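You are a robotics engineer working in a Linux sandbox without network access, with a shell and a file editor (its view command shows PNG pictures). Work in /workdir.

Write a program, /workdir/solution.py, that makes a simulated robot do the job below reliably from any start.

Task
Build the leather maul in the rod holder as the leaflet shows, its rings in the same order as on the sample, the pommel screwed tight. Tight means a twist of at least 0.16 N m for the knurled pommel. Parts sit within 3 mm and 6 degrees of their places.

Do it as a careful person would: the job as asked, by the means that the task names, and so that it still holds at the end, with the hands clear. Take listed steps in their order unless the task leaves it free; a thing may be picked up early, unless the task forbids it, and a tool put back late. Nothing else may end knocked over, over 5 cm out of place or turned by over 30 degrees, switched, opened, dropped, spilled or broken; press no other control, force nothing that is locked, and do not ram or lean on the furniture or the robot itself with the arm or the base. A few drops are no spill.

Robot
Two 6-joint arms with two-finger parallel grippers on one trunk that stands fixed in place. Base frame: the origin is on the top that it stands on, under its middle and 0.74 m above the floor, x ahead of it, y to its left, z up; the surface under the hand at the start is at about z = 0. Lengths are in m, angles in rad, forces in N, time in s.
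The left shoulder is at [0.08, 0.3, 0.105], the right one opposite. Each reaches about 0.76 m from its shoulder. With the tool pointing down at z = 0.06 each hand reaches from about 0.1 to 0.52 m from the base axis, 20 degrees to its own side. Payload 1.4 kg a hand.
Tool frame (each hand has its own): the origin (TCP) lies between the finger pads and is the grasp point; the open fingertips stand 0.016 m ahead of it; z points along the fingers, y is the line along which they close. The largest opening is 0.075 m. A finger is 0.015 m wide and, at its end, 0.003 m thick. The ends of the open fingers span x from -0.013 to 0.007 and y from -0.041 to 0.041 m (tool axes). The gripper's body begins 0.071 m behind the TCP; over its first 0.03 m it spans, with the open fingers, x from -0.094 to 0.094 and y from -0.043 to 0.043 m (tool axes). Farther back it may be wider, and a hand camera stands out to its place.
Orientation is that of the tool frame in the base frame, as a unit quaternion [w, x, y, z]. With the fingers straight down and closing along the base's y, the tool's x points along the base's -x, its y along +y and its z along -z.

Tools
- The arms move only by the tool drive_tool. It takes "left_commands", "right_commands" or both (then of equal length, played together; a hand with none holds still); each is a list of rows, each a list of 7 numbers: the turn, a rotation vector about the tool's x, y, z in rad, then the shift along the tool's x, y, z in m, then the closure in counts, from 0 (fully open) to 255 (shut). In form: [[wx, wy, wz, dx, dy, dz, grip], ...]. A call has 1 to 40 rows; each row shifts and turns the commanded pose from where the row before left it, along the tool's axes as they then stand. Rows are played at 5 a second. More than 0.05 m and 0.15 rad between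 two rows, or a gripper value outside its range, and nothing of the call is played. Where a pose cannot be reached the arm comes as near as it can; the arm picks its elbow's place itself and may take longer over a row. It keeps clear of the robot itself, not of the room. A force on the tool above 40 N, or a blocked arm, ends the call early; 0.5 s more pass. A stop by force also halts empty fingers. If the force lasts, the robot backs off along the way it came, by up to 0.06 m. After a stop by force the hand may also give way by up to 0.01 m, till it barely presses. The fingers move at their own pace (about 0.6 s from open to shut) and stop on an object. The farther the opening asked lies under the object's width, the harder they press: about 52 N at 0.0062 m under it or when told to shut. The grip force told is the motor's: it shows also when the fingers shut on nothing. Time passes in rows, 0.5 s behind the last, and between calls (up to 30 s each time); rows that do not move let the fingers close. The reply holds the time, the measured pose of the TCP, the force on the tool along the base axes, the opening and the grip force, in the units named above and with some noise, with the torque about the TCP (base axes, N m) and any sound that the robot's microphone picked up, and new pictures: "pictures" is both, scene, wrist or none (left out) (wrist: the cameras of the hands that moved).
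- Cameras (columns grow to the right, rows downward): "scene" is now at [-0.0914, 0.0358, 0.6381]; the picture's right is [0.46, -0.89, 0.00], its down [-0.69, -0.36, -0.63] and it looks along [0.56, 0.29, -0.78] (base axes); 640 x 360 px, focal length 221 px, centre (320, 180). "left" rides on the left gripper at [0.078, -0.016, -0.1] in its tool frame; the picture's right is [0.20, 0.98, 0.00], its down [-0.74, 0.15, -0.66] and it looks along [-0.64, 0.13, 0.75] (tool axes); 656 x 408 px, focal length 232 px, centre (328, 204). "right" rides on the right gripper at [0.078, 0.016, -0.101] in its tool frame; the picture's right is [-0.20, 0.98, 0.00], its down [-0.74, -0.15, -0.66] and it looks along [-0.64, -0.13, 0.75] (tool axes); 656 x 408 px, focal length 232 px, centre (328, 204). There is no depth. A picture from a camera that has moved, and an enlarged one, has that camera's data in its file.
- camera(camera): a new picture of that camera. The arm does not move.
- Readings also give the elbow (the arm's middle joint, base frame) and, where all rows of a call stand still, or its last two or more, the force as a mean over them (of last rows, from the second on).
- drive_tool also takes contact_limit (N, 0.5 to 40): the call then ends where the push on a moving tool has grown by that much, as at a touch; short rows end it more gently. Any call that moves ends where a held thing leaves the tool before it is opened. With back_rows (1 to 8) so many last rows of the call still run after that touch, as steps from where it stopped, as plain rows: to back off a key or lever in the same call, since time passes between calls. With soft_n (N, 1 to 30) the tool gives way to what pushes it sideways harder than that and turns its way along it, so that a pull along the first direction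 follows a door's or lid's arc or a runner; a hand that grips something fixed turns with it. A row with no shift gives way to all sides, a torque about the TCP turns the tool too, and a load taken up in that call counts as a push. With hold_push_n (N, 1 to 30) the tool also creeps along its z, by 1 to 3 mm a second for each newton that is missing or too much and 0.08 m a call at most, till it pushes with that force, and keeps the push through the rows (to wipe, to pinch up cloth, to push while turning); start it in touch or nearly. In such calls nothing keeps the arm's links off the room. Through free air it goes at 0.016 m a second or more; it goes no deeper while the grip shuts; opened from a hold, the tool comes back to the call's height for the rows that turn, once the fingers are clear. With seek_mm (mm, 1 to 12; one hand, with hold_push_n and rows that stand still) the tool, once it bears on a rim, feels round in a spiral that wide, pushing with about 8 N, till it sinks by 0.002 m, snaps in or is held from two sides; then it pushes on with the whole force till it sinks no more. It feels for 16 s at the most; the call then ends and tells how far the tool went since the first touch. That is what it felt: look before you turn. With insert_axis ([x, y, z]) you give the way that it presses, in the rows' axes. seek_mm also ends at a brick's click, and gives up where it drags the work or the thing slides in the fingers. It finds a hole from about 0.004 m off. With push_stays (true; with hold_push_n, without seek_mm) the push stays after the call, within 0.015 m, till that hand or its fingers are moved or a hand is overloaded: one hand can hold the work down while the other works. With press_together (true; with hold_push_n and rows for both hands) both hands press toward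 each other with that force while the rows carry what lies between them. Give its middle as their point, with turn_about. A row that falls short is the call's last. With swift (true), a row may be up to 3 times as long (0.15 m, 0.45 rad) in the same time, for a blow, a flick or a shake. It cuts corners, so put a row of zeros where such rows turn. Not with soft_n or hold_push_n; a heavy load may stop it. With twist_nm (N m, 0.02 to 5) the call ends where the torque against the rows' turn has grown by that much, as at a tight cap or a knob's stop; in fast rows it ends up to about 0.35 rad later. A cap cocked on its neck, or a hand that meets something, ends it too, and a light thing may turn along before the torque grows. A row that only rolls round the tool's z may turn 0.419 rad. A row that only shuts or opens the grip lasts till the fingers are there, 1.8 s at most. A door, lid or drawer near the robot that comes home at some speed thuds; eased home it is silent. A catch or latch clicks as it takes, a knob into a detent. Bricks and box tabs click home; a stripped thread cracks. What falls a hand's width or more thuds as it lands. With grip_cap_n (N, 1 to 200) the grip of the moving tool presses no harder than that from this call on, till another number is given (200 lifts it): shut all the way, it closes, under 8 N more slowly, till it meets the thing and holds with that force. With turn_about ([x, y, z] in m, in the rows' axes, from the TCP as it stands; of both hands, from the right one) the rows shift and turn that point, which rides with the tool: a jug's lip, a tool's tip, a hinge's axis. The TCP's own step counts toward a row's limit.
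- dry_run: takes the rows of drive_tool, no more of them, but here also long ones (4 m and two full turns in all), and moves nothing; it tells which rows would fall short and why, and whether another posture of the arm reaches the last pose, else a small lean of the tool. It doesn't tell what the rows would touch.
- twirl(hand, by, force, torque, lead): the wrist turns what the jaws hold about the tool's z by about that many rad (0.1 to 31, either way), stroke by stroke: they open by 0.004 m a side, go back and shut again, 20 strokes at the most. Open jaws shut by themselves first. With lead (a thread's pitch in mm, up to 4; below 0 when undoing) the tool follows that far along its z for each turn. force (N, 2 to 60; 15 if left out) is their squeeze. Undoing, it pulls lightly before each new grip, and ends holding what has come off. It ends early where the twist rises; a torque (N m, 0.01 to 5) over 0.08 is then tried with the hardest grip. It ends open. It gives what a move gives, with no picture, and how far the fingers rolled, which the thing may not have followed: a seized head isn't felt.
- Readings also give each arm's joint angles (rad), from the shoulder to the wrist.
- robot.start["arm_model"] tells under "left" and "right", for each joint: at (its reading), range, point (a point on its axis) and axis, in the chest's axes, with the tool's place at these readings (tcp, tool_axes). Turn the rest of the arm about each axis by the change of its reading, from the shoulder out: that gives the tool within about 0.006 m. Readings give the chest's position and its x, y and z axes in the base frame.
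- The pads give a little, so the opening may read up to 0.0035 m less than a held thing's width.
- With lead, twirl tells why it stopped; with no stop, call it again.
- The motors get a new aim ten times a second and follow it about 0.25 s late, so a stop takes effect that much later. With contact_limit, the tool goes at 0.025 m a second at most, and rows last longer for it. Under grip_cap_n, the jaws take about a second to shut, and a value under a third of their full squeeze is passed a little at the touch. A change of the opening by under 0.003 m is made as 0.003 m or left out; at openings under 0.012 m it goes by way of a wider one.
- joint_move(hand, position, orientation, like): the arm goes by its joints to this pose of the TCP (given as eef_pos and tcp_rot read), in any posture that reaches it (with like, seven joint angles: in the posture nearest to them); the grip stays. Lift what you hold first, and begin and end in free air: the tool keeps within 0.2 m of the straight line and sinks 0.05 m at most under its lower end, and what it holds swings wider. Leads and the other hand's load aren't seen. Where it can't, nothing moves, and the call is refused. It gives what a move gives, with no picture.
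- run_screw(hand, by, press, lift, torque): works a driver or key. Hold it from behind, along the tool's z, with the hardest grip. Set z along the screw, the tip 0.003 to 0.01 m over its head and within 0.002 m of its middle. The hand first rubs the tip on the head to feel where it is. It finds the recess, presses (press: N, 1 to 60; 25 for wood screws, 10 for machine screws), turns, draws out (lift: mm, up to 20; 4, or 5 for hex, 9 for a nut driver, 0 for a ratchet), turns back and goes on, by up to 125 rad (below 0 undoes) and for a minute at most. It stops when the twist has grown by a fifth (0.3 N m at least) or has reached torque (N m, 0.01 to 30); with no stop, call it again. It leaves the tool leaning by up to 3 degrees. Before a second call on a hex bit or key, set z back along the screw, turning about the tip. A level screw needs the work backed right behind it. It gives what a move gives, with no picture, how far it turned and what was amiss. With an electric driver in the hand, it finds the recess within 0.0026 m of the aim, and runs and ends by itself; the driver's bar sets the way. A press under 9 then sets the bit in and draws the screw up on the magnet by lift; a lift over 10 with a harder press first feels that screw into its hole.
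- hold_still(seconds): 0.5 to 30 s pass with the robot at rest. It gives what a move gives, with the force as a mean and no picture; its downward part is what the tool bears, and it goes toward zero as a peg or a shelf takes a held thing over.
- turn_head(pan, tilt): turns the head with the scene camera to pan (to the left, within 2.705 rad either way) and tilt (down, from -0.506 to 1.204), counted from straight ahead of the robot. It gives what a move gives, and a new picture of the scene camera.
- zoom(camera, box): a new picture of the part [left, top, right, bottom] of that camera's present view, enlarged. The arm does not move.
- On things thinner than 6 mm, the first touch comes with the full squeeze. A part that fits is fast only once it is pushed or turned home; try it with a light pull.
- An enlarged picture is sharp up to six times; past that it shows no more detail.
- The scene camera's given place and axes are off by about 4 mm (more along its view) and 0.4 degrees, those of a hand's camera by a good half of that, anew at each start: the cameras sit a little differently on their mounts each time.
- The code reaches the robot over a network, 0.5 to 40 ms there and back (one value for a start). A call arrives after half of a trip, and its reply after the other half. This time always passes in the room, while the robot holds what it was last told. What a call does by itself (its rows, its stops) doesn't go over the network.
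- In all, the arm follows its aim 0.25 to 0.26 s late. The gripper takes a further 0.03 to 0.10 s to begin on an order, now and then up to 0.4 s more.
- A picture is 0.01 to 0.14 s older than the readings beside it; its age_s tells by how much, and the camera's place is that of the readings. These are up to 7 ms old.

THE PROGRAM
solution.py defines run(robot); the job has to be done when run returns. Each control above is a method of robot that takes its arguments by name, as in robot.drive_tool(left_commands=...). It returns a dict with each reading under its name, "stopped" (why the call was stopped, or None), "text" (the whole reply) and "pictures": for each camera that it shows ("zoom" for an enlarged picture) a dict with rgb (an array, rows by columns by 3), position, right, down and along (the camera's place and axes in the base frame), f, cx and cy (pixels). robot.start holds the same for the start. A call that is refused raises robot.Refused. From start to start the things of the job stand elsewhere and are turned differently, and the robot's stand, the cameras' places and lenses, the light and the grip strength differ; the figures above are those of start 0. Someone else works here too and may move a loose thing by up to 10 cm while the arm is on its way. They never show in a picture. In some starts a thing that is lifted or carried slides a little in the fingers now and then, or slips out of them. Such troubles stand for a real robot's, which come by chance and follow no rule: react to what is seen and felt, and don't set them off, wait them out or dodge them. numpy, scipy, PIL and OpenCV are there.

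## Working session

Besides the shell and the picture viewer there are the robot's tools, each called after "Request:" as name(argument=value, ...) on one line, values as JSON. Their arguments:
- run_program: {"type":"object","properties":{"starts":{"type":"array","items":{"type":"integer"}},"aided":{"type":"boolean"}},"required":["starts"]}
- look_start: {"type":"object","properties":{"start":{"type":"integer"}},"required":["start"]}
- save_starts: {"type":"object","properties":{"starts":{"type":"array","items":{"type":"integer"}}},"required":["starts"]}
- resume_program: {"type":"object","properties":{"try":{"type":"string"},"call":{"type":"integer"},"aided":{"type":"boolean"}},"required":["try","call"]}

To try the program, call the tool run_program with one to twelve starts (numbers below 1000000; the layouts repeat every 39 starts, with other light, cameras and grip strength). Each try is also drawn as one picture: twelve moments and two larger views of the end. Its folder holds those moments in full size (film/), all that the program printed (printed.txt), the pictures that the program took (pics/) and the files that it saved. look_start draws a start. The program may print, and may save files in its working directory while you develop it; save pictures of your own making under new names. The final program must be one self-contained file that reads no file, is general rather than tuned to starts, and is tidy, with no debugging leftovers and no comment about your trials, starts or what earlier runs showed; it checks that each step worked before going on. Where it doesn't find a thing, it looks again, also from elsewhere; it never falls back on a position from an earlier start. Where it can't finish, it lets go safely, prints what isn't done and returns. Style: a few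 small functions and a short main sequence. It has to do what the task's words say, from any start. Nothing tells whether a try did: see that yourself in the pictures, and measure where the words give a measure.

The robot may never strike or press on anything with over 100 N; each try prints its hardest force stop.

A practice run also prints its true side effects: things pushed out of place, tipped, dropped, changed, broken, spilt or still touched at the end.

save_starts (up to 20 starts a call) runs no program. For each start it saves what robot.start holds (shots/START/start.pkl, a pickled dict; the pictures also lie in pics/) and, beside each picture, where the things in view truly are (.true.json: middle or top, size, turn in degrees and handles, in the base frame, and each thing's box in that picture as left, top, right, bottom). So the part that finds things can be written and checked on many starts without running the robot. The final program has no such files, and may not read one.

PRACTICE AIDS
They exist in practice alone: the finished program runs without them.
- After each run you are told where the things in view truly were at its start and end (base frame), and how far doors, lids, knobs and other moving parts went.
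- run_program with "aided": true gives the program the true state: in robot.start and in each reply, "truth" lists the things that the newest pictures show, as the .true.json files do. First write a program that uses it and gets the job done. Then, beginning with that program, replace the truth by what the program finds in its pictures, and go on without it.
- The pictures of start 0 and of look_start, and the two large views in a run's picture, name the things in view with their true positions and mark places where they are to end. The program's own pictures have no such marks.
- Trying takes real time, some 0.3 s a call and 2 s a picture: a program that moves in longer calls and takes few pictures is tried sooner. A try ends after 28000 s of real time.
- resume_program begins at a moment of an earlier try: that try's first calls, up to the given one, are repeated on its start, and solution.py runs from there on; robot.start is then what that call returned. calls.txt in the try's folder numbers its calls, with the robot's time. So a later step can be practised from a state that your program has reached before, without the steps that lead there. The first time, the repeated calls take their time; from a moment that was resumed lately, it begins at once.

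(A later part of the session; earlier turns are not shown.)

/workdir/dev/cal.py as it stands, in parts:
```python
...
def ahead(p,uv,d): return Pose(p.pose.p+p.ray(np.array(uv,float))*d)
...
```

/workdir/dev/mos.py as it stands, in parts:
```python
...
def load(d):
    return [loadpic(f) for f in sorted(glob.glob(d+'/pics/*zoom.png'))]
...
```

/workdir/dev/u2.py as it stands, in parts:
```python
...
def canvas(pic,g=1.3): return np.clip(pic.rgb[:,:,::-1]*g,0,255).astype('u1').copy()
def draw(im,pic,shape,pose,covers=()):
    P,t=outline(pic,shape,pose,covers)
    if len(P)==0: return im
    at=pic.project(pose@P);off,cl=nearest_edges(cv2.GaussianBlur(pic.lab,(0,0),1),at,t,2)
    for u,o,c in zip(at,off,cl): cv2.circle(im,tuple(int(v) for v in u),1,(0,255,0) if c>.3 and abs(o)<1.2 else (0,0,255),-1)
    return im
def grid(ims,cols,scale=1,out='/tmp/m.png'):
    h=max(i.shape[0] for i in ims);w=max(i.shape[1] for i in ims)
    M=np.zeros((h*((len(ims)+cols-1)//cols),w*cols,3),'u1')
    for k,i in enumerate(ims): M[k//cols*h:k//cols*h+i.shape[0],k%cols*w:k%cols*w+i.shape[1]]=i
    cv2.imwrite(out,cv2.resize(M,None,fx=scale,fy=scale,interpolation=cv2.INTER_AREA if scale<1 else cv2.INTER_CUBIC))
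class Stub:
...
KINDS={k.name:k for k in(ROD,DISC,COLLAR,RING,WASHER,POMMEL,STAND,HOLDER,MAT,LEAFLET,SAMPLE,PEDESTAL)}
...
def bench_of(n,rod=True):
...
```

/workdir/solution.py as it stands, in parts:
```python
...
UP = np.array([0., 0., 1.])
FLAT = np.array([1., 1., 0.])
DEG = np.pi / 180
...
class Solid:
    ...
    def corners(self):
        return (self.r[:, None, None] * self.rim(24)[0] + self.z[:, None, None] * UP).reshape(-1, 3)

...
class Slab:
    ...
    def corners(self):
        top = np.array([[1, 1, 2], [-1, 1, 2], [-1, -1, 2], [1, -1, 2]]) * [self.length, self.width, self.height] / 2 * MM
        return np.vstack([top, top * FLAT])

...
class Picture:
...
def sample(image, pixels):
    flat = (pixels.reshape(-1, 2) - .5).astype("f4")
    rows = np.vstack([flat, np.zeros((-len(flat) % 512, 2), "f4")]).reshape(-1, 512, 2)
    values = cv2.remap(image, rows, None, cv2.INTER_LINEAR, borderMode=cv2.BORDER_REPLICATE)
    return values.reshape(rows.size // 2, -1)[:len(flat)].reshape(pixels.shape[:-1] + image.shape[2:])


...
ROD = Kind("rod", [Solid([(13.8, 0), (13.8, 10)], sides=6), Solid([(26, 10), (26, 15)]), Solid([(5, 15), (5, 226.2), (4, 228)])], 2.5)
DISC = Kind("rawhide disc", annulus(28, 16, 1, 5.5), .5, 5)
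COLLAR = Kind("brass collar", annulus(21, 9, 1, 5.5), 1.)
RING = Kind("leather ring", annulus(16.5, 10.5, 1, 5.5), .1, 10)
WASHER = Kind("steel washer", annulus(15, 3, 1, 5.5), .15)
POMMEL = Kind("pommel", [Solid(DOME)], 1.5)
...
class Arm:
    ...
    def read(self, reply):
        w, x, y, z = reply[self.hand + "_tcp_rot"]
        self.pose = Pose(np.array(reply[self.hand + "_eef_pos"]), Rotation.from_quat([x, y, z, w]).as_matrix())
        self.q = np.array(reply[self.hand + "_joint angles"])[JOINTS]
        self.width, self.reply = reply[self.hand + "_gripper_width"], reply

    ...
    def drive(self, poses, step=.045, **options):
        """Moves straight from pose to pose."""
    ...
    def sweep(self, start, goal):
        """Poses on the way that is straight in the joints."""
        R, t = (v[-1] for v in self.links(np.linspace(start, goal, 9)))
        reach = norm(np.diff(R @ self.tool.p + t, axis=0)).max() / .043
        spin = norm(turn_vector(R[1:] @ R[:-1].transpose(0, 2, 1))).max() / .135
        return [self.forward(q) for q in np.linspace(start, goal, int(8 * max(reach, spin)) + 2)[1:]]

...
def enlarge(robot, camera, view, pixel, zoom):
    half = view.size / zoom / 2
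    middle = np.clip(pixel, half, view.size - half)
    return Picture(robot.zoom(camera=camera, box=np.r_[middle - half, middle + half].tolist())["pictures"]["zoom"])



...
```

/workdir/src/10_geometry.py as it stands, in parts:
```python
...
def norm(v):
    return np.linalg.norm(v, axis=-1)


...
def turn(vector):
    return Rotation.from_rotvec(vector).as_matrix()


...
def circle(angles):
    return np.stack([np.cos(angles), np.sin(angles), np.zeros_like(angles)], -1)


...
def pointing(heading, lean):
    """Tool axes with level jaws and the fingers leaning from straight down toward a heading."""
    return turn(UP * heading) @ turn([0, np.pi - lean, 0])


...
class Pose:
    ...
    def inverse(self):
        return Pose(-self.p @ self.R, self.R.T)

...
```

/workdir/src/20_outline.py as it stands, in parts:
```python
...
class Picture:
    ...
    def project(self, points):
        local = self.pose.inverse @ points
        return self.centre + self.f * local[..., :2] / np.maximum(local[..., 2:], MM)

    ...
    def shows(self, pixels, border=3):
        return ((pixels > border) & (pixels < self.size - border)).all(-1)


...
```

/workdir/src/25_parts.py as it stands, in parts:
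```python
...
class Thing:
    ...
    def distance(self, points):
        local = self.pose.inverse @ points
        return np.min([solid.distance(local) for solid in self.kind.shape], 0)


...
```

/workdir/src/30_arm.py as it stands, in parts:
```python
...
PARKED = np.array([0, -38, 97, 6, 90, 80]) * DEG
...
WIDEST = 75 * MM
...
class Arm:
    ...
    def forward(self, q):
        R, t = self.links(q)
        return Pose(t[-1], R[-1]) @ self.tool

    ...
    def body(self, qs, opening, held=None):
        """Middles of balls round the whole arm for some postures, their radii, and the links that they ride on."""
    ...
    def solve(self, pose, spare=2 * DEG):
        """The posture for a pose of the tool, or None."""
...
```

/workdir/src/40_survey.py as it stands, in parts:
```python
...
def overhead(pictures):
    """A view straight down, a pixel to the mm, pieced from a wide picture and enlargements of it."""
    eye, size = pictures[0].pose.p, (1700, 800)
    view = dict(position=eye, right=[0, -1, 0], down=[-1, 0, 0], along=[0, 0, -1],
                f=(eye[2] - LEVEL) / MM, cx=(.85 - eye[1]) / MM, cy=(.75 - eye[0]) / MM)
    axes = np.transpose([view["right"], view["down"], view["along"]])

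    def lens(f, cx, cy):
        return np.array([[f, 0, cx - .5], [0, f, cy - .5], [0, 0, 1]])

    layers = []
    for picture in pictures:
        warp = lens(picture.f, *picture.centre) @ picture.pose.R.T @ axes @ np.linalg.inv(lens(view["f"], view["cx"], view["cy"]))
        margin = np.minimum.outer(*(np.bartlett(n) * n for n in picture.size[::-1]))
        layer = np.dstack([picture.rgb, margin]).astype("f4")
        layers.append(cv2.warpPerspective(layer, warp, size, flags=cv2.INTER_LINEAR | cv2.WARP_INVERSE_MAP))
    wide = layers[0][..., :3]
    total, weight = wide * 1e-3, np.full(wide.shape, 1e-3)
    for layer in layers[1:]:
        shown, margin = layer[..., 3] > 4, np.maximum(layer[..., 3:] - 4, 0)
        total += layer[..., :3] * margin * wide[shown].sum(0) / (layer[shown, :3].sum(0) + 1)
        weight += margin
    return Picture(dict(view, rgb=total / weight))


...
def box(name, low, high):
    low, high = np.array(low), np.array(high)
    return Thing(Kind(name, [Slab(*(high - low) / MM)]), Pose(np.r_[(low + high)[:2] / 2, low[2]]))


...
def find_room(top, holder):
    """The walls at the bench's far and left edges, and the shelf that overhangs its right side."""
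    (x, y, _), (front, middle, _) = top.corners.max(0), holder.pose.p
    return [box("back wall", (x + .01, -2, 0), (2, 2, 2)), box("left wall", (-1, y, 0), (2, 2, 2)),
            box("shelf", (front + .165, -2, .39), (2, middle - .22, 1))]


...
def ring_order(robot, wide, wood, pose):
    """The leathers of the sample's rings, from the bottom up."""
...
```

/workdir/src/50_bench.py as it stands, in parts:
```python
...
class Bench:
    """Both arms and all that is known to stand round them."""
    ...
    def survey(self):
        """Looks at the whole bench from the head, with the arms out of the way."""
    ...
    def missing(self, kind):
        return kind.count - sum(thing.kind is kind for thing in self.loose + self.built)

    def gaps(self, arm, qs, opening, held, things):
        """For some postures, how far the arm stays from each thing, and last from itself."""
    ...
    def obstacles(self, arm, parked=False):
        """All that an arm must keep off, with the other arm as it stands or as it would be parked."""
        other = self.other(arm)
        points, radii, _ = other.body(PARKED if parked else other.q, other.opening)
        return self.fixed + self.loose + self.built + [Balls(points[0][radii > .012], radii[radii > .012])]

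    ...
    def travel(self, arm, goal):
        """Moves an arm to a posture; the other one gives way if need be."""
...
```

```bash
cd /workdir/dev && cat > f4.py <<'E'
from u2 import *
b=bench_of(0);A=b.arms
def visible(eye,P,balls,radii):
    d=P-eye;L=norm(d);u=d/L[:,None];c=balls-eye
    t=(u@c.T).clip(0,L[:,None]);dist=norm(c[None]-t[...,None]*u[:,None])
    return (dist>radii*.85).all(1)
for a in A:
    s=np.sign(a.pivots[0,1])
    P=np.mgrid[-.06:.55:.015,.12:.72:.015,.01:.02:1].reshape(3,-1).T*[1,s,1];P=P[(norm((P-a.pivots[0])*FLAT)>.085)&(PLATES[0].distance(P)>.015)&(PLATES[1].distance(P)>.015)]
    pts,r,l=a.body(PARKED,WIDEST);eye=np.array([-.09,0,.63])
    blind=P[~visible(eye,P,pts[0],r*1.25+.008)];print(a.hand,len(P),len(blind),a.forward(PARKED).p,a.forward(PARKED).axis)
    res=[]
    for h,rad,(z,lean),roll in itertools.product(range(-30,121,15),(.16,.2,.24,.28),((.17,0),(.2,15),(.24,25),(.28,35)),(-90,-45,0,45,90)):
        pose=Pose(a.pivots[0]*FLAT+rad*circle(np.array(s*h*DEG))+UP*z,pointing(s*h*DEG,lean*DEG)@turn(UP*roll*s*DEG))
        q=a.solve(pose,4*DEG)
        if q is None or b.gaps(a,q,WIDEST,None,[POST]).min()<.02: continue
        a.view.pose=pose@a.mount;pts,r,l=a.body(q,WIDEST);keep=norm(pts[0]-a.view.pose.p)>r+.012
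        v=visible(a.view.pose.p,blind,pts[0][keep],r[keep]+.004)&a.view.shows(a.view.project(blind),20)&(norm(blind-a.view.pose.p)<.5)&((a.view.pose.inverse@blind)[:,2]>0)
        res.append((v,(h,rad,z,lean,roll),q))
    for zmin in(.15,.23,.27):
        left=np.ones(len(blind),bool);print('zmin',zmin)
        for k in range(3):
            v,par,q=max((x for x in res if x[1][2]>zmin),key=lambda x:(x[0]&left).sum());left&=~v;print('  ',par,np.round(q/DEG),v.sum(),left.sum())
E
python f4.py
```

```text
left 1497 244 [0.32 0.26 0.59] [0.91 0.   0.42]
zmin 0.15
   (120, 0.2, 0.24, 25, 90) [-101.  -30.  104.   82.   98.  -73.] 231 13
   (60, 0.2, 0.2, 15, -90) [-76. -25. 108.  82.  86.  75.] 180 0
   (-30, 0.2, 0.2, 15, -90) [ 14. -25. 108.  82.  86.  75.] 61 0
zmin 0.23
   (120, 0.2, 0.24, 25, 90) [-101.  -30.  104.   82.   98.  -73.] 231 13
   (60, 0.2, 0.24, 25, -90) [-79. -30. 104.  82.  82.  73.] 190 0
   (-30, 0.2, 0.24, 25, -90) [ 11. -30. 104.  82.  82.  73.] 62 0
zmin 0.27
   (90, 0.2, 0.28, 35, -90) [-113.  -34.  100.   81.   77.   71.] 227 17
   (75, 0.2, 0.28, 35, 90) [-52. -34. 100.  81. 103. -71.] 50 3
   (60, 0.2, 0.28, 35, -45) [-73. -28.  93.  81.  82.  34.] 186 0
right 1497 244 [ 0.32 -0.26  0.59] [ 0.91 -0.    0.42]
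zmin 0.15
   (120, 0.2, 0.24, 25, 90) [-101.  -30.  104.   82.   98.  -73.] 231 13
   (60, 0.2, 0.2, 15, -90) [-76. -25. 108.  82.  86.  75.] 181 0
   (-30, 0.2, 0.2, 15, -90) [ 14. -25. 108.  82.  86.  75.] 61 0
zmin 0.23
   (120, 0.2, 0.24, 25, 90) [-101.  -30.  104.   82.   98.  -73.] 231 13
   (60, 0.2, 0.24, 25, -90) [-79. -30. 104.  82.  82.  73.] 190 0
   (-30, 0.2, 0.24, 25, -90) [ 11. -30. 104.  82.  82.  73.] 62 0
zmin 0.27
   (90, 0.2, 0.28, 35, -90) [-113.  -34.  100.   81.   77.   71.] 226 18
   (60, 0.2, 0.28, 35, -90) [-83. -34. 100.  81.  77.  71.] 156 4
   (60, 0.2, 0.28, 35, -45) [-73. -28.  93.  81.  82.  34.] 186 1
```

```bash
cd /workdir && python - <<'E'
import re
p='src/40_survey.py';s=open(p).read()
s=s.replace('''        layers.append(cv2.warpPerspective(layer, warp, size, flags=cv2.INTER_LINEAR | cv2.WARP_INVERSE_MAP))
''','''        ahead = np.add.outer(warp[2, 1] * np.arange(size[1]), warp[2, 0] * np.arange(size[0])) + warp[2, 2] > 0
        layers.append(cv2.warpPerspective(layer, warp, size, flags=cv2.INTER_LINEAR | cv2.WARP_INVERSE_MAP) * ahead[..., None])
''')
open(p,'w').write(s)
E
cat > dev/s4.py <<'E'
import pickle,time
def rise(arm):
    steps = [(0, .15, 5), (0, .215, 21), (0, .3, 42)] if arm.hand == "left" else [(0, .125, 25), (.05, .2, 38), (.07, .3, 45)]
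    poses = [Pose(arm.pose.p * FLAT + [-back, 0, height], pointing(0, lean * DEG)) for back, height, lean in steps]
    arm.drive(poses + arm.sweep(arm.solve(poses[-1]), PARKED))
def run(robot):
    b=Bench(robot)
    for a in b.arms: rise(a)
    t=time.process_time();b.survey();print('cpu',time.process_time()-t)
    print([k.name[-4:]+str(b.missing(k)) for k in(ROD,DISC,COLLAR,RING,WASHER,POMMEL) if b.missing(k)],[(p.kind.name[-4:],round(float(p.quality),2)) for p in b.loose if p.quality<.55],ring_order(robot,b.wide,b.wood,b.sample.pose))
    log=[]
    for a in b.arms:
        s=np.sign(a.pivots[0,1]);n=0
        for h,roll in((90,-90),(45,-90),(0,-90),(45,90)):
            pose=Pose(a.pivots[0]*FLAT+.2*circle(np.array(s*h*DEG))+UP*.28,pointing(s*h*DEG,35*DEG)@turn(UP*roll*s*DEG))
            q=a.solve(pose)
            if b.gaps(a,q,WIDEST,None,b.obstacles(a)).min()<.025 or n==2: continue
            n+=1;b.travel(a,q)
            wide=Picture(robot.camera(camera=a.hand)['pictures'][a.hand])
            P=[wide]+[enlarge(robot,a.hand,wide,wide.size*c,1.9) for c in itertools.product((0,1),(0,1))]
            log.append((a.hand,h,roll,a.q,[dict(rgb=p.rgb,f=p.f,cx=p.centre[0],cy=p.centre[1],position=p.pose.p,right=p.pose.R[:,0],down=p.pose.R[:,1],along=p.pose.R[:,2]) for p in P]))
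        b.travel(a,PARKED)
    pickle.dump((log,[(t.kind.name,t.pose.p,t.pose.R,t.quality,t.colour) for t in b.fixed+b.loose],b.top.corners.max(0),b.wood),open('log.pkl','wb'))
E
cat src/[0-8]*.py dev/s4.py > solution.py
```

```text
(no output)
```

Request:
run_program(starts=[160,170,178,181,186,187,192,169])

```text
start 160: the program ran to its end; ended at 59 s after 38 calls; force stops 0; side effects: none; picture: runs/030_start160/film.png
truly, at the start (base frame, m): rod holder middle [0.31, 0.157, 0.016], turned -90.0 degrees; maul rod middle [0.45, 0.535, 0.114], turned -118.0 degrees; rawhide disc middle [0.118, 0.422, 0.008], turned 148.0 degrees; rawhide disc middle [0.254, 0.302, 0.017], turned -90.0 degrees; rawhide disc middle [0.39, 0.674, 0.008], turned -56.0 degrees; rawhide disc middle [0.329, 0.347, 0.017], turned -90.0 degrees; brass collar middle [0.46, 0.449, 0.009], turned 60.0 degrees; leather ring middle [0.451, 0.031, 0.014], turned -2.0 degrees; leather ring middle [0.452, -0.068, 0.014], turned 75.0 degrees; leather ring middle [0.409, 0.107, 0.005], turned -102.0 degrees; leather ring middle [0.245, -0.104, 0.014], turned -7.0 degrees; leather ring middle [0.202, 0.086, 0.005], turned 172.0 degrees; leather ring middle [0.493, -0.153, 0.005], turned 138.0 degrees; leather ring middle [0.41, -0.265, 0.005], turned 54.0 degrees; leather ring middle [0.107, -0.026, 0.005], turned -17.0 degrees; leather ring middle [0.304, -0.121, 0.014], turned 149.0 degrees
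truly, at the end (base frame, m): rod holder middle [0.31, 0.157, 0.016], turned -90.0 degrees; maul rod middle [0.45, 0.535, 0.114], turned -118.0 degrees; rawhide disc middle [0.118, 0.422, 0.008], turned 148.0 degrees; rawhide disc middle [0.213, 0.392, 0.015], turned -20.0 degrees; rawhide disc middle [0.254, 0.302, 0.017], turned -90.0 degrees; rawhide disc middle [0.39, 0.674, 0.008], turned -56.0 degrees; rawhide disc middle [0.329, 0.347, 0.017], turned -90.0 degrees; brass collar middle [0.46, 0.449, 0.009], turned 60.0 degrees; leather ring middle [0.451, 0.031, 0.014], turned -2.0 degrees; leather ring middle [0.452, -0.068, 0.014], turned 75.0 degrees; leather ring middle [0.409, 0.107, 0.005], turned -102.0 degrees; leather ring middle [0.245, -0.104, 0.014], turned -7.0 degrees; leather ring middle [0.202, 0.086, 0.005], turned 172.0 degrees; leather ring middle [0.493, -0.153, 0.005], turned 138.0 degrees; leather ring middle [0.41, -0.265, 0.005], turned 54.0 degrees; leather ring middle [0.107, -0.026, 0.005], turned -17.0 degrees
cpu 28.22178529
[] [('tand', 0.51)] ['black', 'red', 'black', 'brown', 'tan', 'tan', 'brown', 'black', 'red', 'black']

start 170: the program crashed; ended at 52 s after 26 calls; force stops 0; side effects: none; picture: runs/030_start170/film.png
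truly, at the start (base frame, m): rod holder middle [0.31, -0.043, 0.016], turned -90.0 degrees; maul rod middle [0.47, 0.336, 0.114], turned 108.0 degrees; rawhide disc middle [0.361, 0.439, 0.008], turned 44.0 degrees; rawhide disc middle [0.143, 0.158, 0.008], turned 42.0 degrees; rawhide disc middle [0.254, 0.102, 0.017], turned -90.0 degrees; rawhide disc middle [0.333, 0.266, 0.017], turned -94.0 degrees; rawhide disc middle [0.329, 0.147, 0.017], turned -90.0 degrees; brass collar middle [0.435, 0.184, 0.014], turned 147.0 degrees; leather ring middle [0.453, -0.038, 0.005], turned -27.0 degrees; leather ring middle [0.446, -0.184, 0.012], turned 111.0 degrees; leather ring middle [0.435, -0.317, 0.014], turned 122.0 degrees; leather ring middle [0.425, -0.398, 0.014], turned -122.0 degrees; leather ring middle [0.232, -0.139, 0.011], turned 160.0 degrees; leather ring middle [0.155, -0.138, 0.005], turned -73.0 degrees; leather ring middle [0.317, -0.142, 0.012], turned -62.0 degrees; leather ring middle [0.147, -0.305, 0.005], turned 117.0 degrees
truly, at the end (base frame, m): rod holder middle [0.31, -0.043, 0.016], turned -90.0 degrees; maul rod middle [0.47, 0.336, 0.114], turned 108.0 degrees; rawhide disc middle [0.361, 0.439, 0.008], turned 44.0 degrees; rawhide disc middle [0.143, 0.158, 0.008], turned 42.0 degrees; rawhide disc middle [0.254, 0.102, 0.017], turned -90.0 degrees; rawhide disc middle [0.333, 0.266, 0.017], turned -94.0 degrees; rawhide disc middle [0.329, 0.147, 0.017], turned -90.0 degrees; brass collar middle [0.435, 0.184, 0.014], turned 147.0 degrees; leather ring middle [0.453, -0.038, 0.005], turned -27.0 degrees; leather ring middle [0.446, -0.184, 0.012], turned 111.0 degrees; leather ring middle [0.435, -0.317, 0.014], turned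 122.0 degrees; leather ring middle [0.425, -0.398, 0.014], turned -122.0 degrees; leather ring middle [0.232, -0.139, 0.011], turned 160.0 degrees; leather ring middle [0.155, -0.138, 0.005], turned -73.0 degrees; leather ring middle [0.317, -0.142, 0.012], turned -62.0 degrees; leather ring middle [0.147, -0.305, 0.005], turned 117.0 degrees
cpu 31.101372647999998
[] [('ring', 0.33)] ['black', 'red', 'black', 'brown', 'tan', 'tan', 'brown', 'black', 'red', 'black']
Traceback (most recent call last):
  File "solution.py", line 1087, in run
    b.travel(a,PARKED)
    ~~~~~~~~^^^^^^^^^^
  File "solution.py", line 933, in travel
    arm.drive([pose for a, b in zip([arm.q] + way, way) if span(a, b) for pose in arm.sweep(a, b)])
    ~~~~~~~~~^^^^^^^^^^^^^^^^^^^^^^^^^^^^^^^^^^^^^^^^^^^^^^^^^^^^^^^^^^^^^^^^^^^^^^^^^^^^^^^^^^^^^^
  File "solution.py", line 500, in drive
    raise Stopped(reason)
<run_path>.Stopped: stopped in row 12 (left hand): the arm was blocked; the commanded pose is now the measured one

start 178: the program ran to its end; ended at 59 s after 38 calls; force stops 0; side effects: none; picture: runs/030_start178/film.png
truly, at the start (base frame, m): rod holder middle [0.31, -0.043, 0.016], turned -90.0 degrees; maul rod middle [0.182, 0.321, 0.114], turned -56.0 degrees; rawhide disc middle [0.472, 0.414, 0.008], turned -62.0 degrees; rawhide disc middle [0.155, 0.152, 0.008], turned 58.0 degrees; rawhide disc middle [0.254, 0.102, 0.017], turned -90.0 degrees; rawhide disc middle [0.474, 0.315, 0.008], turned -170.0 degrees; rawhide disc middle [0.329, 0.147, 0.017], turned -90.0 degrees; brass collar middle [0.43, 0.234, 0.014], turned -124.0 degrees; leather ring middle [0.422, -0.216, 0.014], turned 157.0 degrees; leather ring middle [0.258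, -0.402, 0.014], turned 101.0 degrees; leather ring middle [0.452, -0.456, 0.005], turned 140.0 degrees; leather ring middle [0.362, -0.148, 0.014], turned -42.0 degrees; leather ring middle [0.18, -0.168, 0.005], turned 88.0 degrees; leather ring middle [0.501, -0.361, 0.005], turned 77.0 degrees; leather ring middle [0.076, -0.162, 0.005], turned 144.0 degrees; leather ring middle [0.333, -0.247, 0.014], turned -15.0 degrees
truly, at the end (base frame, m): rod holder middle [0.31, -0.043, 0.016], turned -90.0 degrees; maul rod middle [0.182, 0.321, 0.114], turned -56.0 degrees; rawhide disc middle [0.472, 0.414, 0.008], turned -62.0 degrees; rawhide disc middle [0.155, 0.152, 0.008], turned 58.0 degrees; rawhide disc middle [0.254, 0.102, 0.017], turned -90.0 degrees; rawhide disc middle [0.474, 0.315, 0.008], turned -170.0 degrees; rawhide disc middle [0.329, 0.147, 0.017], turned -90.0 degrees; brass collar middle [0.43, 0.234, 0.014], turned -124.0 degrees; leather ring middle [0.422, -0.216, 0.014], turned 157.0 degrees; leather ring middle [0.258, -0.402, 0.014], turned 101.0 degrees; leather ring middle [0.452, -0.456, 0.005], turned 140.0 degrees; leather ring middle [0.362, -0.148, 0.014], turned -42.0 degrees; leather ring middle [0.18, -0.168, 0.005], turned 88.0 degrees; leather ring middle [0.501, -0.361, 0.005], turned 77.0 degrees; leather ring middle [0.155, -0.415, 0.005], turned 55.0 degrees; leather ring middle [0.076, -0.162, 0.005], turned 144.0 degrees
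cpu 28.885385708999998
[] [] ['black', 'red', 'black', 'brown', 'tan', 'tan', 'brown', 'black', 'red', 'black']

start 181: the program ran to its end; ended at 60 s after 38 calls; force stops 0; side effects: none; picture: runs/030_start181/film.png
truly, at the start (base frame, m): rod holder middle [0.31, 0.057, 0.016], turned -90.0 degrees; maul rod middle [0.476, 0.354, 0.114], turned 126.0 degrees; rawhide disc middle [0.292, 0.48, 0.008], turned -25.0 degrees; rawhide disc middle [0.449, 0.539, 0.008], turned 25.0 degrees; rawhide disc middle [0.254, 0.202, 0.017], turned -90.0 degrees; rawhide disc middle [0.329, 0.337, 0.017], turned -90.0 degrees; rawhide disc middle [0.329, 0.247, 0.017], turned -90.0 degrees; brass collar middle [0.571, 0.462, 0.005], turned -55.0 degrees; leather ring middle [0.433, 0.012, 0.005], turned 147.0 degrees; leather ring middle [0.243, -0.153, 0.014], turned 21.0 degrees; leather ring middle [0.093, -0.11, 0.005], turned -25.0 degrees; leather ring middle [0.455, -0.25, 0.012], turned -153.0 degrees; leather ring middle [0.251, -0.089, 0.014], turned 175.0 degrees; leather ring middle [0.186, -0.039, 0.005], turned -71.0 degrees; leather ring middle [0.422, -0.143, 0.014], turned -150.0 degrees; leather ring middle [0.413, -0.083, 0.014], turned -122.0 degrees
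truly, at the end (base frame, m): rod holder middle [0.31, 0.057, 0.016], turned -90.0 degrees; maul rod middle [0.476, 0.354, 0.114], turned 126.0 degrees; rawhide disc middle [0.292, 0.48, 0.008], turned -25.0 degrees; rawhide disc middle [0.449, 0.539, 0.008], turned 25.0 degrees; rawhide disc middle [0.254, 0.202, 0.017], turned -90.0 degrees; rawhide disc middle [0.329, 0.337, 0.017], turned -90.0 degrees; rawhide disc middle [0.329, 0.247, 0.017], turned -90.0 degrees; brass collar middle [0.571, 0.462, 0.005], turned -55.0 degrees; leather ring middle [0.433, 0.012, 0.005], turned 147.0 degrees; leather ring middle [0.243, -0.153, 0.014], turned 21.0 degrees; leather ring middle [0.093, -0.11, 0.005], turned -25.0 degrees; leather ring middle [0.455, -0.25, 0.012], turned -153.0 degrees; leather ring middle [0.251, -0.089, 0.014], turned 175.0 degrees; leather ring middle [0.186, -0.039, 0.005], turned -71.0 degrees; leather ring middle [0.422, -0.143, 0.014], turned -150.0 degrees; leather ring middle [0.413, -0.083, 0.014], turned -122.0 degrees
cpu 28.004561522
[] [('ring', 0.54)] ['black', 'red', 'black', 'brown', 'tan', 'tan', 'brown', 'black', 'red', 'black']

start 186: the program ran to its end; ended at 56 s after 32 calls; force stops 0; side effects: none; picture: runs/030_start186/film.png
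truly, at the start (base frame, m): rod holder middle [0.31, -0.143, 0.016], turned -90.0 degrees; maul rod middle [0.37, 0.278, 0.114], turned -41.0 degrees; rawhide disc middle [0.092, 0.07, 0.008], turned -55.0 degrees; rawhide disc middle [0.238, 0.174, 0.017], turned -92.0 degrees; rawhide disc middle [0.254, 0.002, 0.017], turned -90.0 degrees; rawhide disc middle [0.309, 0.185, 0.017], turned -92.0 degrees; rawhide disc middle [0.329, 0.047, 0.017], turned -90.0 degrees; brass collar middle [0.458, 0.087, 0.009], turned -101.0 degrees; leather ring middle [0.411, -0.361, 0.014], turned -53.0 degrees; leather ring middle [0.229, -0.238, 0.011], turned -105.0 degrees; leather ring middle [0.452, -0.204, 0.005], turned -79.0 degrees; leather ring middle [0.297, -0.29, 0.014], turned 85.0 degrees; leather ring middle [0.456, -0.563, 0.005], turned -151.0 degrees; leather ring middle [0.492, -0.451, 0.005], turned 146.0 degrees; leather ring middle [0.119, -0.172, 0.005], turned 173.0 degrees; leather ring middle [0.41, -0.422, 0.014], turned 30.0 degrees
truly, at the end (base frame, m): rod holder middle [0.31, -0.143, 0.016], turned -90.0 degrees; maul rod middle [0.37, 0.278, 0.114], turned -41.0 degrees; rawhide disc middle [0.092, 0.07, 0.008], turned -55.0 degrees; rawhide disc middle [0.238, 0.174, 0.017], turned -92.0 degrees; rawhide disc middle [0.254, 0.002, 0.017], turned -90.0 degrees; rawhide disc middle [0.309, 0.185, 0.017], turned -92.0 degrees; rawhide disc middle [0.329, 0.047, 0.017], turned -90.0 degrees; brass collar middle [0.458, 0.087, 0.009], turned -101.0 degrees; leather ring middle [0.411, -0.361, 0.014], turned -53.0 degrees; leather ring middle [0.229, -0.238, 0.011], turned -105.0 degrees; leather ring middle [0.452, -0.204, 0.005], turned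 -79.0 degrees; leather ring middle [0.297, -0.29, 0.014], turned 85.0 degrees; leather ring middle [0.456, -0.563, 0.005], turned -151.0 degrees; leather ring middle [0.492, -0.451, 0.005], turned 146.0 degrees; leather ring middle [0.119, -0.172, 0.005], turned 173.0 degrees; leather ring middle [0.143, -0.377, 0.005], turned 33.0 degrees
cpu 27.994160344999997
['ring1'] [] ['black', 'red', 'black', 'brown', 'tan', 'tan', 'brown', 'black', 'red', 'black']

start 187: the program ran to its end; ended at 61 s after 38 calls; force stops 0; side effects: none; picture: runs/030_start187/film.png
truly, at the start (base frame, m): rod holder middle [0.31, 0.207, 0.016], turned -90.0 degrees; maul rod middle [0.573, 0.555, 0.035], turned -79.0 degrees; rawhide disc middle [0.232, 0.512, 0.017], turned -99.0 degrees; rawhide disc middle [0.454, 0.684, 0.008], turned 41.0 degrees; rawhide disc middle [0.254, 0.352, 0.017], turned -90.0 degrees; rawhide disc middle [0.254, 0.432, 0.017], turned -78.0 degrees; rawhide disc middle [0.329, 0.397, 0.017], turned -90.0 degrees; leather ring middle [0.16, -0.006, 0.005], turned -131.0 degrees; leather ring middle [0.164, 0.148, 0.005], turned 4.0 degrees; leather ring middle [0.126, -0.085, 0.005], turned -164.0 degrees; leather ring middle [0.444, 0.085, 0.013], turned -72.0 degrees; leather ring middle [0.334, -0.211, 0.005], turned 107.0 degrees; leather ring middle [0.499, -0.084, 0.005], turned -169.0 degrees; leather ring middle [0.443, -0.033, 0.013], turned -91.0 degrees; leather ring middle [0.165, 0.07, 0.005], turned 78.0 degrees; leather ring middle [0.272, -0.098, 0.014], turned 109.0 degrees
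truly, at the end (base frame, m): rod holder middle [0.31, 0.207, 0.016], turned -90.0 degrees; maul rod middle [0.573, 0.555, 0.035], turned -79.0 degrees; rawhide disc middle [0.232, 0.512, 0.017], turned -99.0 degrees; rawhide disc middle [0.454, 0.684, 0.008], turned 41.0 degrees; rawhide disc middle [0.254, 0.352, 0.017], turned -90.0 degrees; rawhide disc middle [0.254, 0.432, 0.017], turned -78.0 degrees; rawhide disc middle [0.329, 0.397, 0.017], turned -90.0 degrees; brass collar middle [0.134, 0.403, 0.005], turned -38.0 degrees; leather ring middle [0.16, -0.006, 0.005], turned -131.0 degrees; leather ring middle [0.164, 0.148, 0.005], turned 4.0 degrees; leather ring middle [0.126, -0.085, 0.005], turned -164.0 degrees; leather ring middle [0.444, 0.085, 0.013], turned -72.0 degrees; leather ring middle [0.334, -0.211, 0.005], turned 107.0 degrees; leather ring middle [0.499, -0.084, 0.005], turned -169.0 degrees; leather ring middle [0.443, -0.033, 0.013], turned -91.0 degrees; leather ring middle [0.165, 0.07, 0.005], turned 78.0 degrees
cpu 35.738015169
['llar1'] [('rod', 0.54)] ['black', 'red', 'black', 'brown', 'tan', 'tan', 'brown', 'black', 'red', 'black']

start 192: the program ran to its end; ended at 61 s after 38 calls; force stops 0; side effects: none; picture: runs/030_start192/film.png
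truly, at the start (base frame, m): rod holder middle [0.26, 0.207, 0.016], turned -90.0 degrees; maul rod middle [0.298, 0.675, 0.016], turned -169.0 degrees; rawhide disc middle [0.035, 0.454, 0.008], turned 77.0 degrees; rawhide disc middle [0.158, 0.448, 0.014], turned 111.0 degrees; rawhide disc middle [0.204, 0.351, 0.017], turned -90.0 degrees; rawhide disc middle [0.45, 0.632, 0.008], turned 70.0 degrees; rawhide disc middle [0.279, 0.396, 0.017], turned -90.0 degrees; brass collar middle [0.401, 0.469, 0.01], turned -105.0 degrees; leather ring middle [0.161, -0.202, 0.005], turned -125.0 degrees; leather ring middle [0.364, 0.146, 0.005], turned -66.0 degrees; leather ring middle [0.266, 0.018, 0.014], turned 146.0 degrees; leather ring middle [0.165, 0.076, 0.012], turned 156.0 degrees; leather ring middle [0.429, -0.125, 0.005], turned -56.0 degrees; leather ring middle [0.38, -0.219, 0.005], turned 97.0 degrees; leather ring middle [0.264, -0.151, 0.014], turned -60.0 degrees; leather ring middle [0.132, 0.014, 0.005], turned 164.0 degrees
truly, at the end (base frame, m): rod holder middle [0.26, 0.207, 0.016], turned -90.0 degrees; maul rod middle [0.298, 0.675, 0.016], turned -169.0 degrees; rawhide disc middle [0.035, 0.454, 0.008], turned 77.0 degrees; rawhide disc middle [0.158, 0.448, 0.014], turned 111.0 degrees; rawhide disc middle [0.204, 0.351, 0.017], turned -90.0 degrees; rawhide disc middle [0.45, 0.632, 0.008], turned 70.0 degrees; rawhide disc middle [0.279, 0.396, 0.017], turned -90.0 degrees; brass collar middle [0.401, 0.469, 0.01], turned -105.0 degrees; leather ring middle [0.161, -0.202, 0.005], turned -125.0 degrees; leather ring middle [0.364, 0.146, 0.005], turned -66.0 degrees; leather ring middle [0.266, 0.018, 0.014], turned 146.0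 degrees; leather ring middle [0.165, 0.076, 0.012], turned 156.0 degrees; leather ring middle [0.429, -0.125, 0.005], turned -56.0 degrees; leather ring middle [0.38, -0.219, 0.005], turned 97.0 degrees; leather ring middle [0.264, -0.151, 0.014], turned -60.0 degrees; leather ring middle [0.132, 0.014, 0.005], turned 164.0 degrees
cpu 38.415841352
['disc1'] [] ['black', 'red', 'black', 'brown', 'tan', 'tan', 'brown', 'black', 'red', 'black']

start 169: the program ran to its end; ended at 62 s after 38 calls; force stops 0; side effects: none; picture: runs/030_start169/film.png
truly, at the start (base frame, m): rod holder middle [0.31, 0.157, 0.016], turned -90.0 degrees; maul rod middle [0.241, 0.576, 0.114], turned 16.0 degrees; rawhide disc middle [0.367, 0.585, 0.008], turned -77.0 degrees; rawhide disc middle [0.434, 0.42, 0.017], turned -118.0 degrees; rawhide disc middle [0.254, 0.302, 0.017], turned -90.0 degrees; rawhide disc middle [0.329, 0.347, 0.017], turned -90.0 degrees; brass collar middle [0.546, 0.645, 0.005], turned -144.0 degrees; leather ring middle [0.156, -0.093, 0.005], turned -162.0 degrees; leather ring middle [0.425, -0.142, 0.014], turned 9.0 degrees; leather ring middle [0.224, 0.045, 0.012], turned 154.0 degrees; leather ring middle [0.268, -0.032, 0.014], turned -74.0 degrees; leather ring middle [0.145, -0.182, 0.005], turned -124.0 degrees; leather ring middle [0.44, -0.064, 0.014], turned 38.0 degrees; leather ring middle [0.275, -0.263, 0.005], turned -9.0 degrees; leather ring middle [0.378, -0.054, 0.014], turned 89.0 degrees; leather ring middle [0.411, 0.036, 0.014], turned -85.0 degrees
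truly, at the end (base frame, m): rod holder middle [0.31, 0.157, 0.016], turned -90.0 degrees; maul rod middle [0.241, 0.576, 0.114], turned 16.0 degrees; rawhide disc middle [0.367, 0.585, 0.008], turned -77.0 degrees; rawhide disc middle [0.434, 0.42, 0.017], turned -118.0 degrees; rawhide disc middle [0.254, 0.302, 0.017], turned -90.0 degrees; rawhide disc middle [0.147, 0.386, 0.008], turned 11.0 degrees; rawhide disc middle [0.329, 0.347, 0.017], turned -90.0 degrees; brass collar middle [0.546, 0.645, 0.005], turned -144.0 degrees; leather ring middle [0.156, -0.093, 0.005], turned -162.0 degrees; leather ring middle [0.425, -0.142, 0.014], turned 9.0 degrees; leather ring middle [0.224, 0.045, 0.012], turned 154.0 degrees; leather ring middle [0.268, -0.032, 0.014], turned -74.0 degrees; leather ring middle [0.145, -0.182, 0.005], turned -124.0 degrees; leather ring middle [0.44, -0.064, 0.014], turned 38.0 degrees; leather ring middle [0.275, -0.263, 0.005], turned -9.0 degrees; leather ring middle [0.378, -0.054, 0.014], turned 89.0 degrees
cpu 31.003423385
[] [] ['black', 'red', 'black', 'brown', 'tan', 'tan', 'brown', 'black', 'red', 'black']
```

```bash
cd /workdir && tail -8 runs/030_start170/calls.txt | cut -c1-300; ls runs/030_start170 runs/030_start170/film
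```

```text
19 47.9 s drive_tool
20 47.9 s camera
21 47.9 s zoom
22 47.9 s zoom
23 47.9 s zoom
24 47.9 s zoom
25 51.4 s drive_tool
26 52.1 s joint_move
runs/030_start170:
calls.txt
film
film.png
pics
printed.txt
solution.py

runs/030_start170/film:
00_0s.png
01_5s.png
02_5s.png
03_11s.png
04_11s.png
05_12s.png
06_12s.png
07_42s.png
08_42s.png
09_48s.png
10_48s.png
11_52s.png
```

View /workdir/runs/030_start170/film.png

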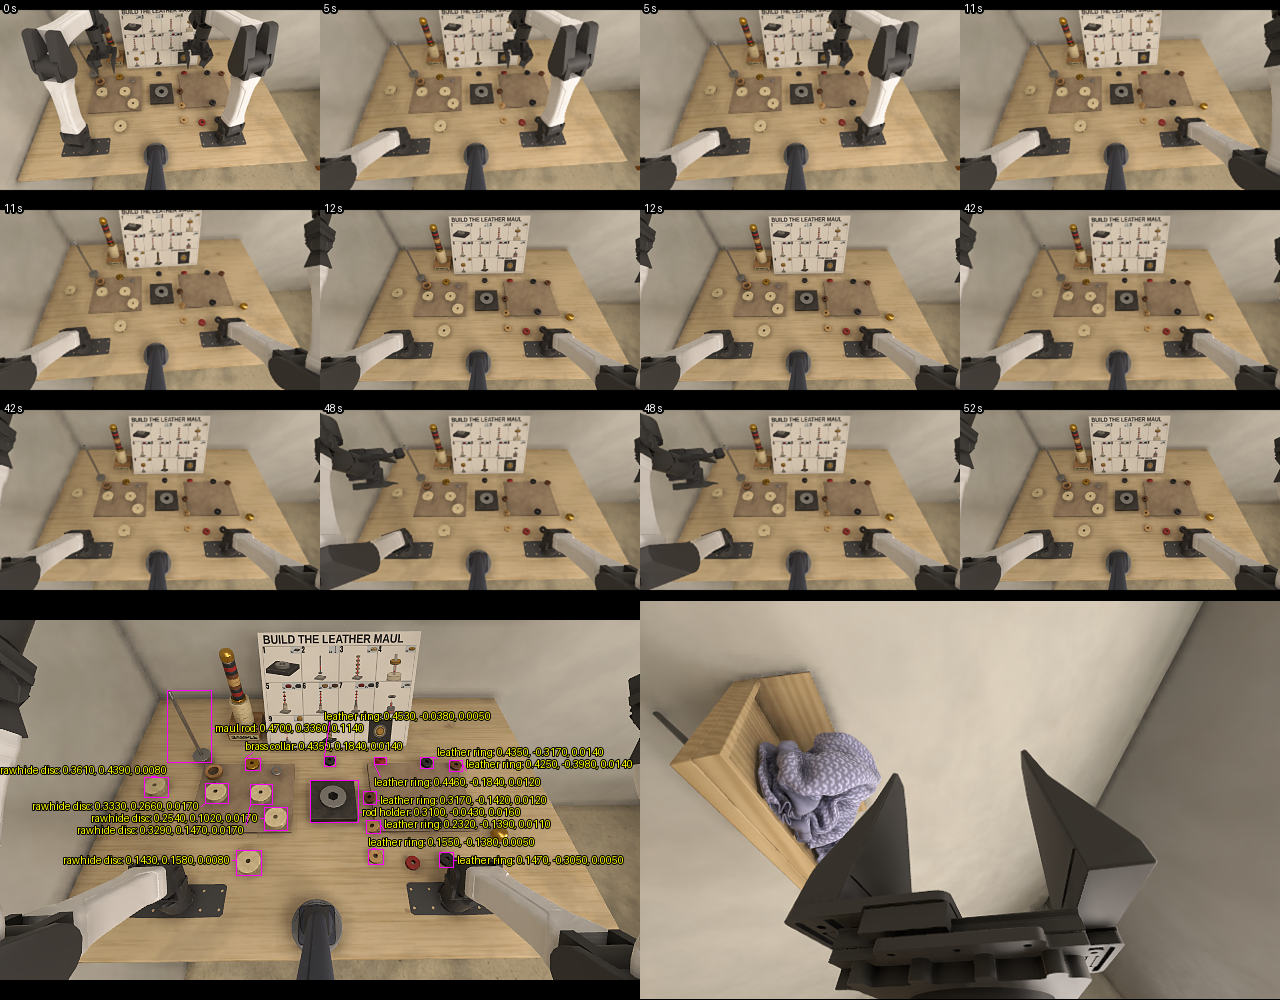

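```bash
cd /workdir && cat > solution.py <<'E'
def run(robot):
    print(robot.start['text'])
E
cat runs/030_start170/calls.txt | sed -n 12,20p; python - <<'E'
import json,glob
for f in sorted(glob.glob('/workdir/runs/030_start170/pics/*.json'))[-5:-4]: print(f,json.load(open(f)))
E
```

```text
12 42.0 s zoom
13 45.6 s drive_tool
14 45.6 s camera
15 45.6 s zoom
16 45.7 s zoom
17 45.7 s zoom
18 45.7 s zoom
19 47.9 s drive_tool
20 47.9 s camera
/workdir/runs/030_start170/pics/024_left.json {'position': [0.218, 0.2252, 0.3714], 'right': [-0.7888, -0.2226, -0.5729], 'down': [-0.5298, 0.7187, 0.4502], 'along': [0.3115, 0.6588, -0.6848], 'f': 231.8, 'cx': 328.0, 'cy': 204.0, 'age_s': 0.04}
```

Request:
resume_program(try="runs/030_start170", call=25)

```text
start 170: the program ran to its end; ended at 51 s after 0 calls; force stops 0; side effects: none; picture: runs/031_start170/film.png
truly, at the start (base frame, m): rod holder middle [0.31, -0.043, 0.016], turned -90.0 degrees; maul rod middle [0.47, 0.336, 0.114], turned 108.0 degrees; rawhide disc middle [0.361, 0.439, 0.008], turned 44.0 degrees; rawhide disc middle [0.143, 0.158, 0.008], turned 42.0 degrees; rawhide disc middle [0.254, 0.102, 0.017], turned -90.0 degrees; rawhide disc middle [0.333, 0.266, 0.017], turned -94.0 degrees; rawhide disc middle [0.329, 0.147, 0.017], turned -90.0 degrees; brass collar middle [0.435, 0.184, 0.014], turned 147.0 degrees; leather ring middle [0.453, -0.038, 0.005], turned -27.0 degrees; leather ring middle [0.446, -0.184, 0.012], turned 111.0 degrees; leather ring middle [0.435, -0.317, 0.014], turned 122.0 degrees; leather ring middle [0.425, -0.398, 0.014], turned -122.0 degrees; leather ring middle [0.232, -0.139, 0.011], turned 160.0 degrees; leather ring middle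 [0.155, -0.138, 0.005], turned -73.0 degrees; leather ring middle [0.317, -0.142, 0.012], turned -62.0 degrees; leather ring middle [0.147, -0.305, 0.005], turned 117.0 degrees
truly, at the end (base frame, m): rod holder middle [0.31, -0.043, 0.016], turned -90.0 degrees; maul rod middle [0.47, 0.336, 0.114], turned 108.0 degrees; rawhide disc middle [0.361, 0.439, 0.008], turned 44.0 degrees; rawhide disc middle [0.143, 0.158, 0.008], turned 42.0 degrees; rawhide disc middle [0.254, 0.102, 0.017], turned -90.0 degrees; rawhide disc middle [0.333, 0.266, 0.017], turned -94.0 degrees; rawhide disc middle [0.329, 0.147, 0.017], turned -90.0 degrees; brass collar middle [0.435, 0.184, 0.014], turned 147.0 degrees; leather ring middle [0.453, -0.038, 0.005], turned -27.0 degrees; leather ring middle [0.446, -0.184, 0.012], turned 111.0 degrees; leather ring middle [0.435, -0.317, 0.014], turned 122.0 degrees; leather ring middle [0.425, -0.398, 0.014], turned -122.0 degrees; leather ring middle [0.232, -0.139, 0.011], turned 160.0 degrees; leather ring middle [0.155, -0.138, 0.005], turned -73.0 degrees; leather ring middle [0.317, -0.142, 0.012], turned -62.0 degrees; leather ring middle [0.147, -0.305, 0.005], turned 117.0 degrees
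time: 51.4
left_eef_pos: [0.3242, 0.2555, 0.5728]
left_tcp_rot: [0.638, -0.351, 0.433, -0.53]
left_ft_force: [-0.1, 1.3, -0.7]
left_torque: [0.03, -0.08, -0.02]
left_gripper_width: 0.075
left_finger_force: 0.0
left_joint angles: [-0.005, -0.66, 0.0, 1.698, 0.143, 1.555, 1.381]
left_elbow: [-0.082, 0.2988, 0.3141]
right_eef_pos: [0.3175, -0.2583, 0.5837]
right_tcp_rot: [0.647, 0.35, 0.415, 0.535]
right_ft_force: [0.8, 0.3, 0.6]
right_torque: [0.03, 0.03, -0.01]
right_gripper_width: 0.075
right_finger_force: 0.1
right_joint angles: [-0.003, -0.665, 0.0, 1.686, 0.126, 1.576, 1.389]
right_elbow: [-0.0828, -0.3, 0.3131]
left joints allow a turn about the tool's z of: [3.142, -0.698]
chest position: [0.0002, 0.0, 0.1052]
chest axes: [[1.0, 0.0, 0.0], [0.0, 1.0, 0.0], [0.0, 0.0, 1.0]]
head pan, tilt: [-0.002, 1.0]
stops so far: 1
stopped in row 12 (left hand): the arm was blocked; the commanded pose is now the measured one
```

```bash
cd /workdir/dev
cat > g1.py <<'E'
from u2 import *
import time
def load(st):
    log,T,far,wood=pickle.load(open(f'/workdir/runs/030_start{st}/log.pkl','rb'))
    b=Bench(Stub(st%39));T=[Thing(KINDS[k],Pose(p,R),c,q) for k,p,R,q,c in T if k in KINDS];fx=[t for t in T if t.colour is None and t.kind is not ROD]
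    for a in b.arms: a.q=PARKED.copy();a.pose=a.told=a.forward(a.q)
    b.top=box('bench',far-[.9,1.16,.1],far);b.holder,b.sample=fx[:2];b.fixed=[b.top,*fx,*find_room(b.top,b.holder),POST,*PLATES];b.loose=[t for t in T if t not in fx];b.wood=wood
    return b,log
if __name__=='__main__':
  ims=[]
  for st in map(int,sys.argv[1:]):
    b,log=load(st)
    for hand,h,roll,q,P in log:
        if hand!=('right' if st in(178,181,186) else 'left'): continue
        v=overhead([Picture(p) for p in P]);im=canvas(v,1.2)
        for t in b.loose: draw(im,v,t.kind.shape,t.pose)
        ims.append(im[250:,100:800] if hand=='left' else im[250:,900:1600])
  rm=os.system('rm -f /tmp/m.png');grid(ims,2,.9)
E
python g1.py 192 186
```

```text
(no output)
```

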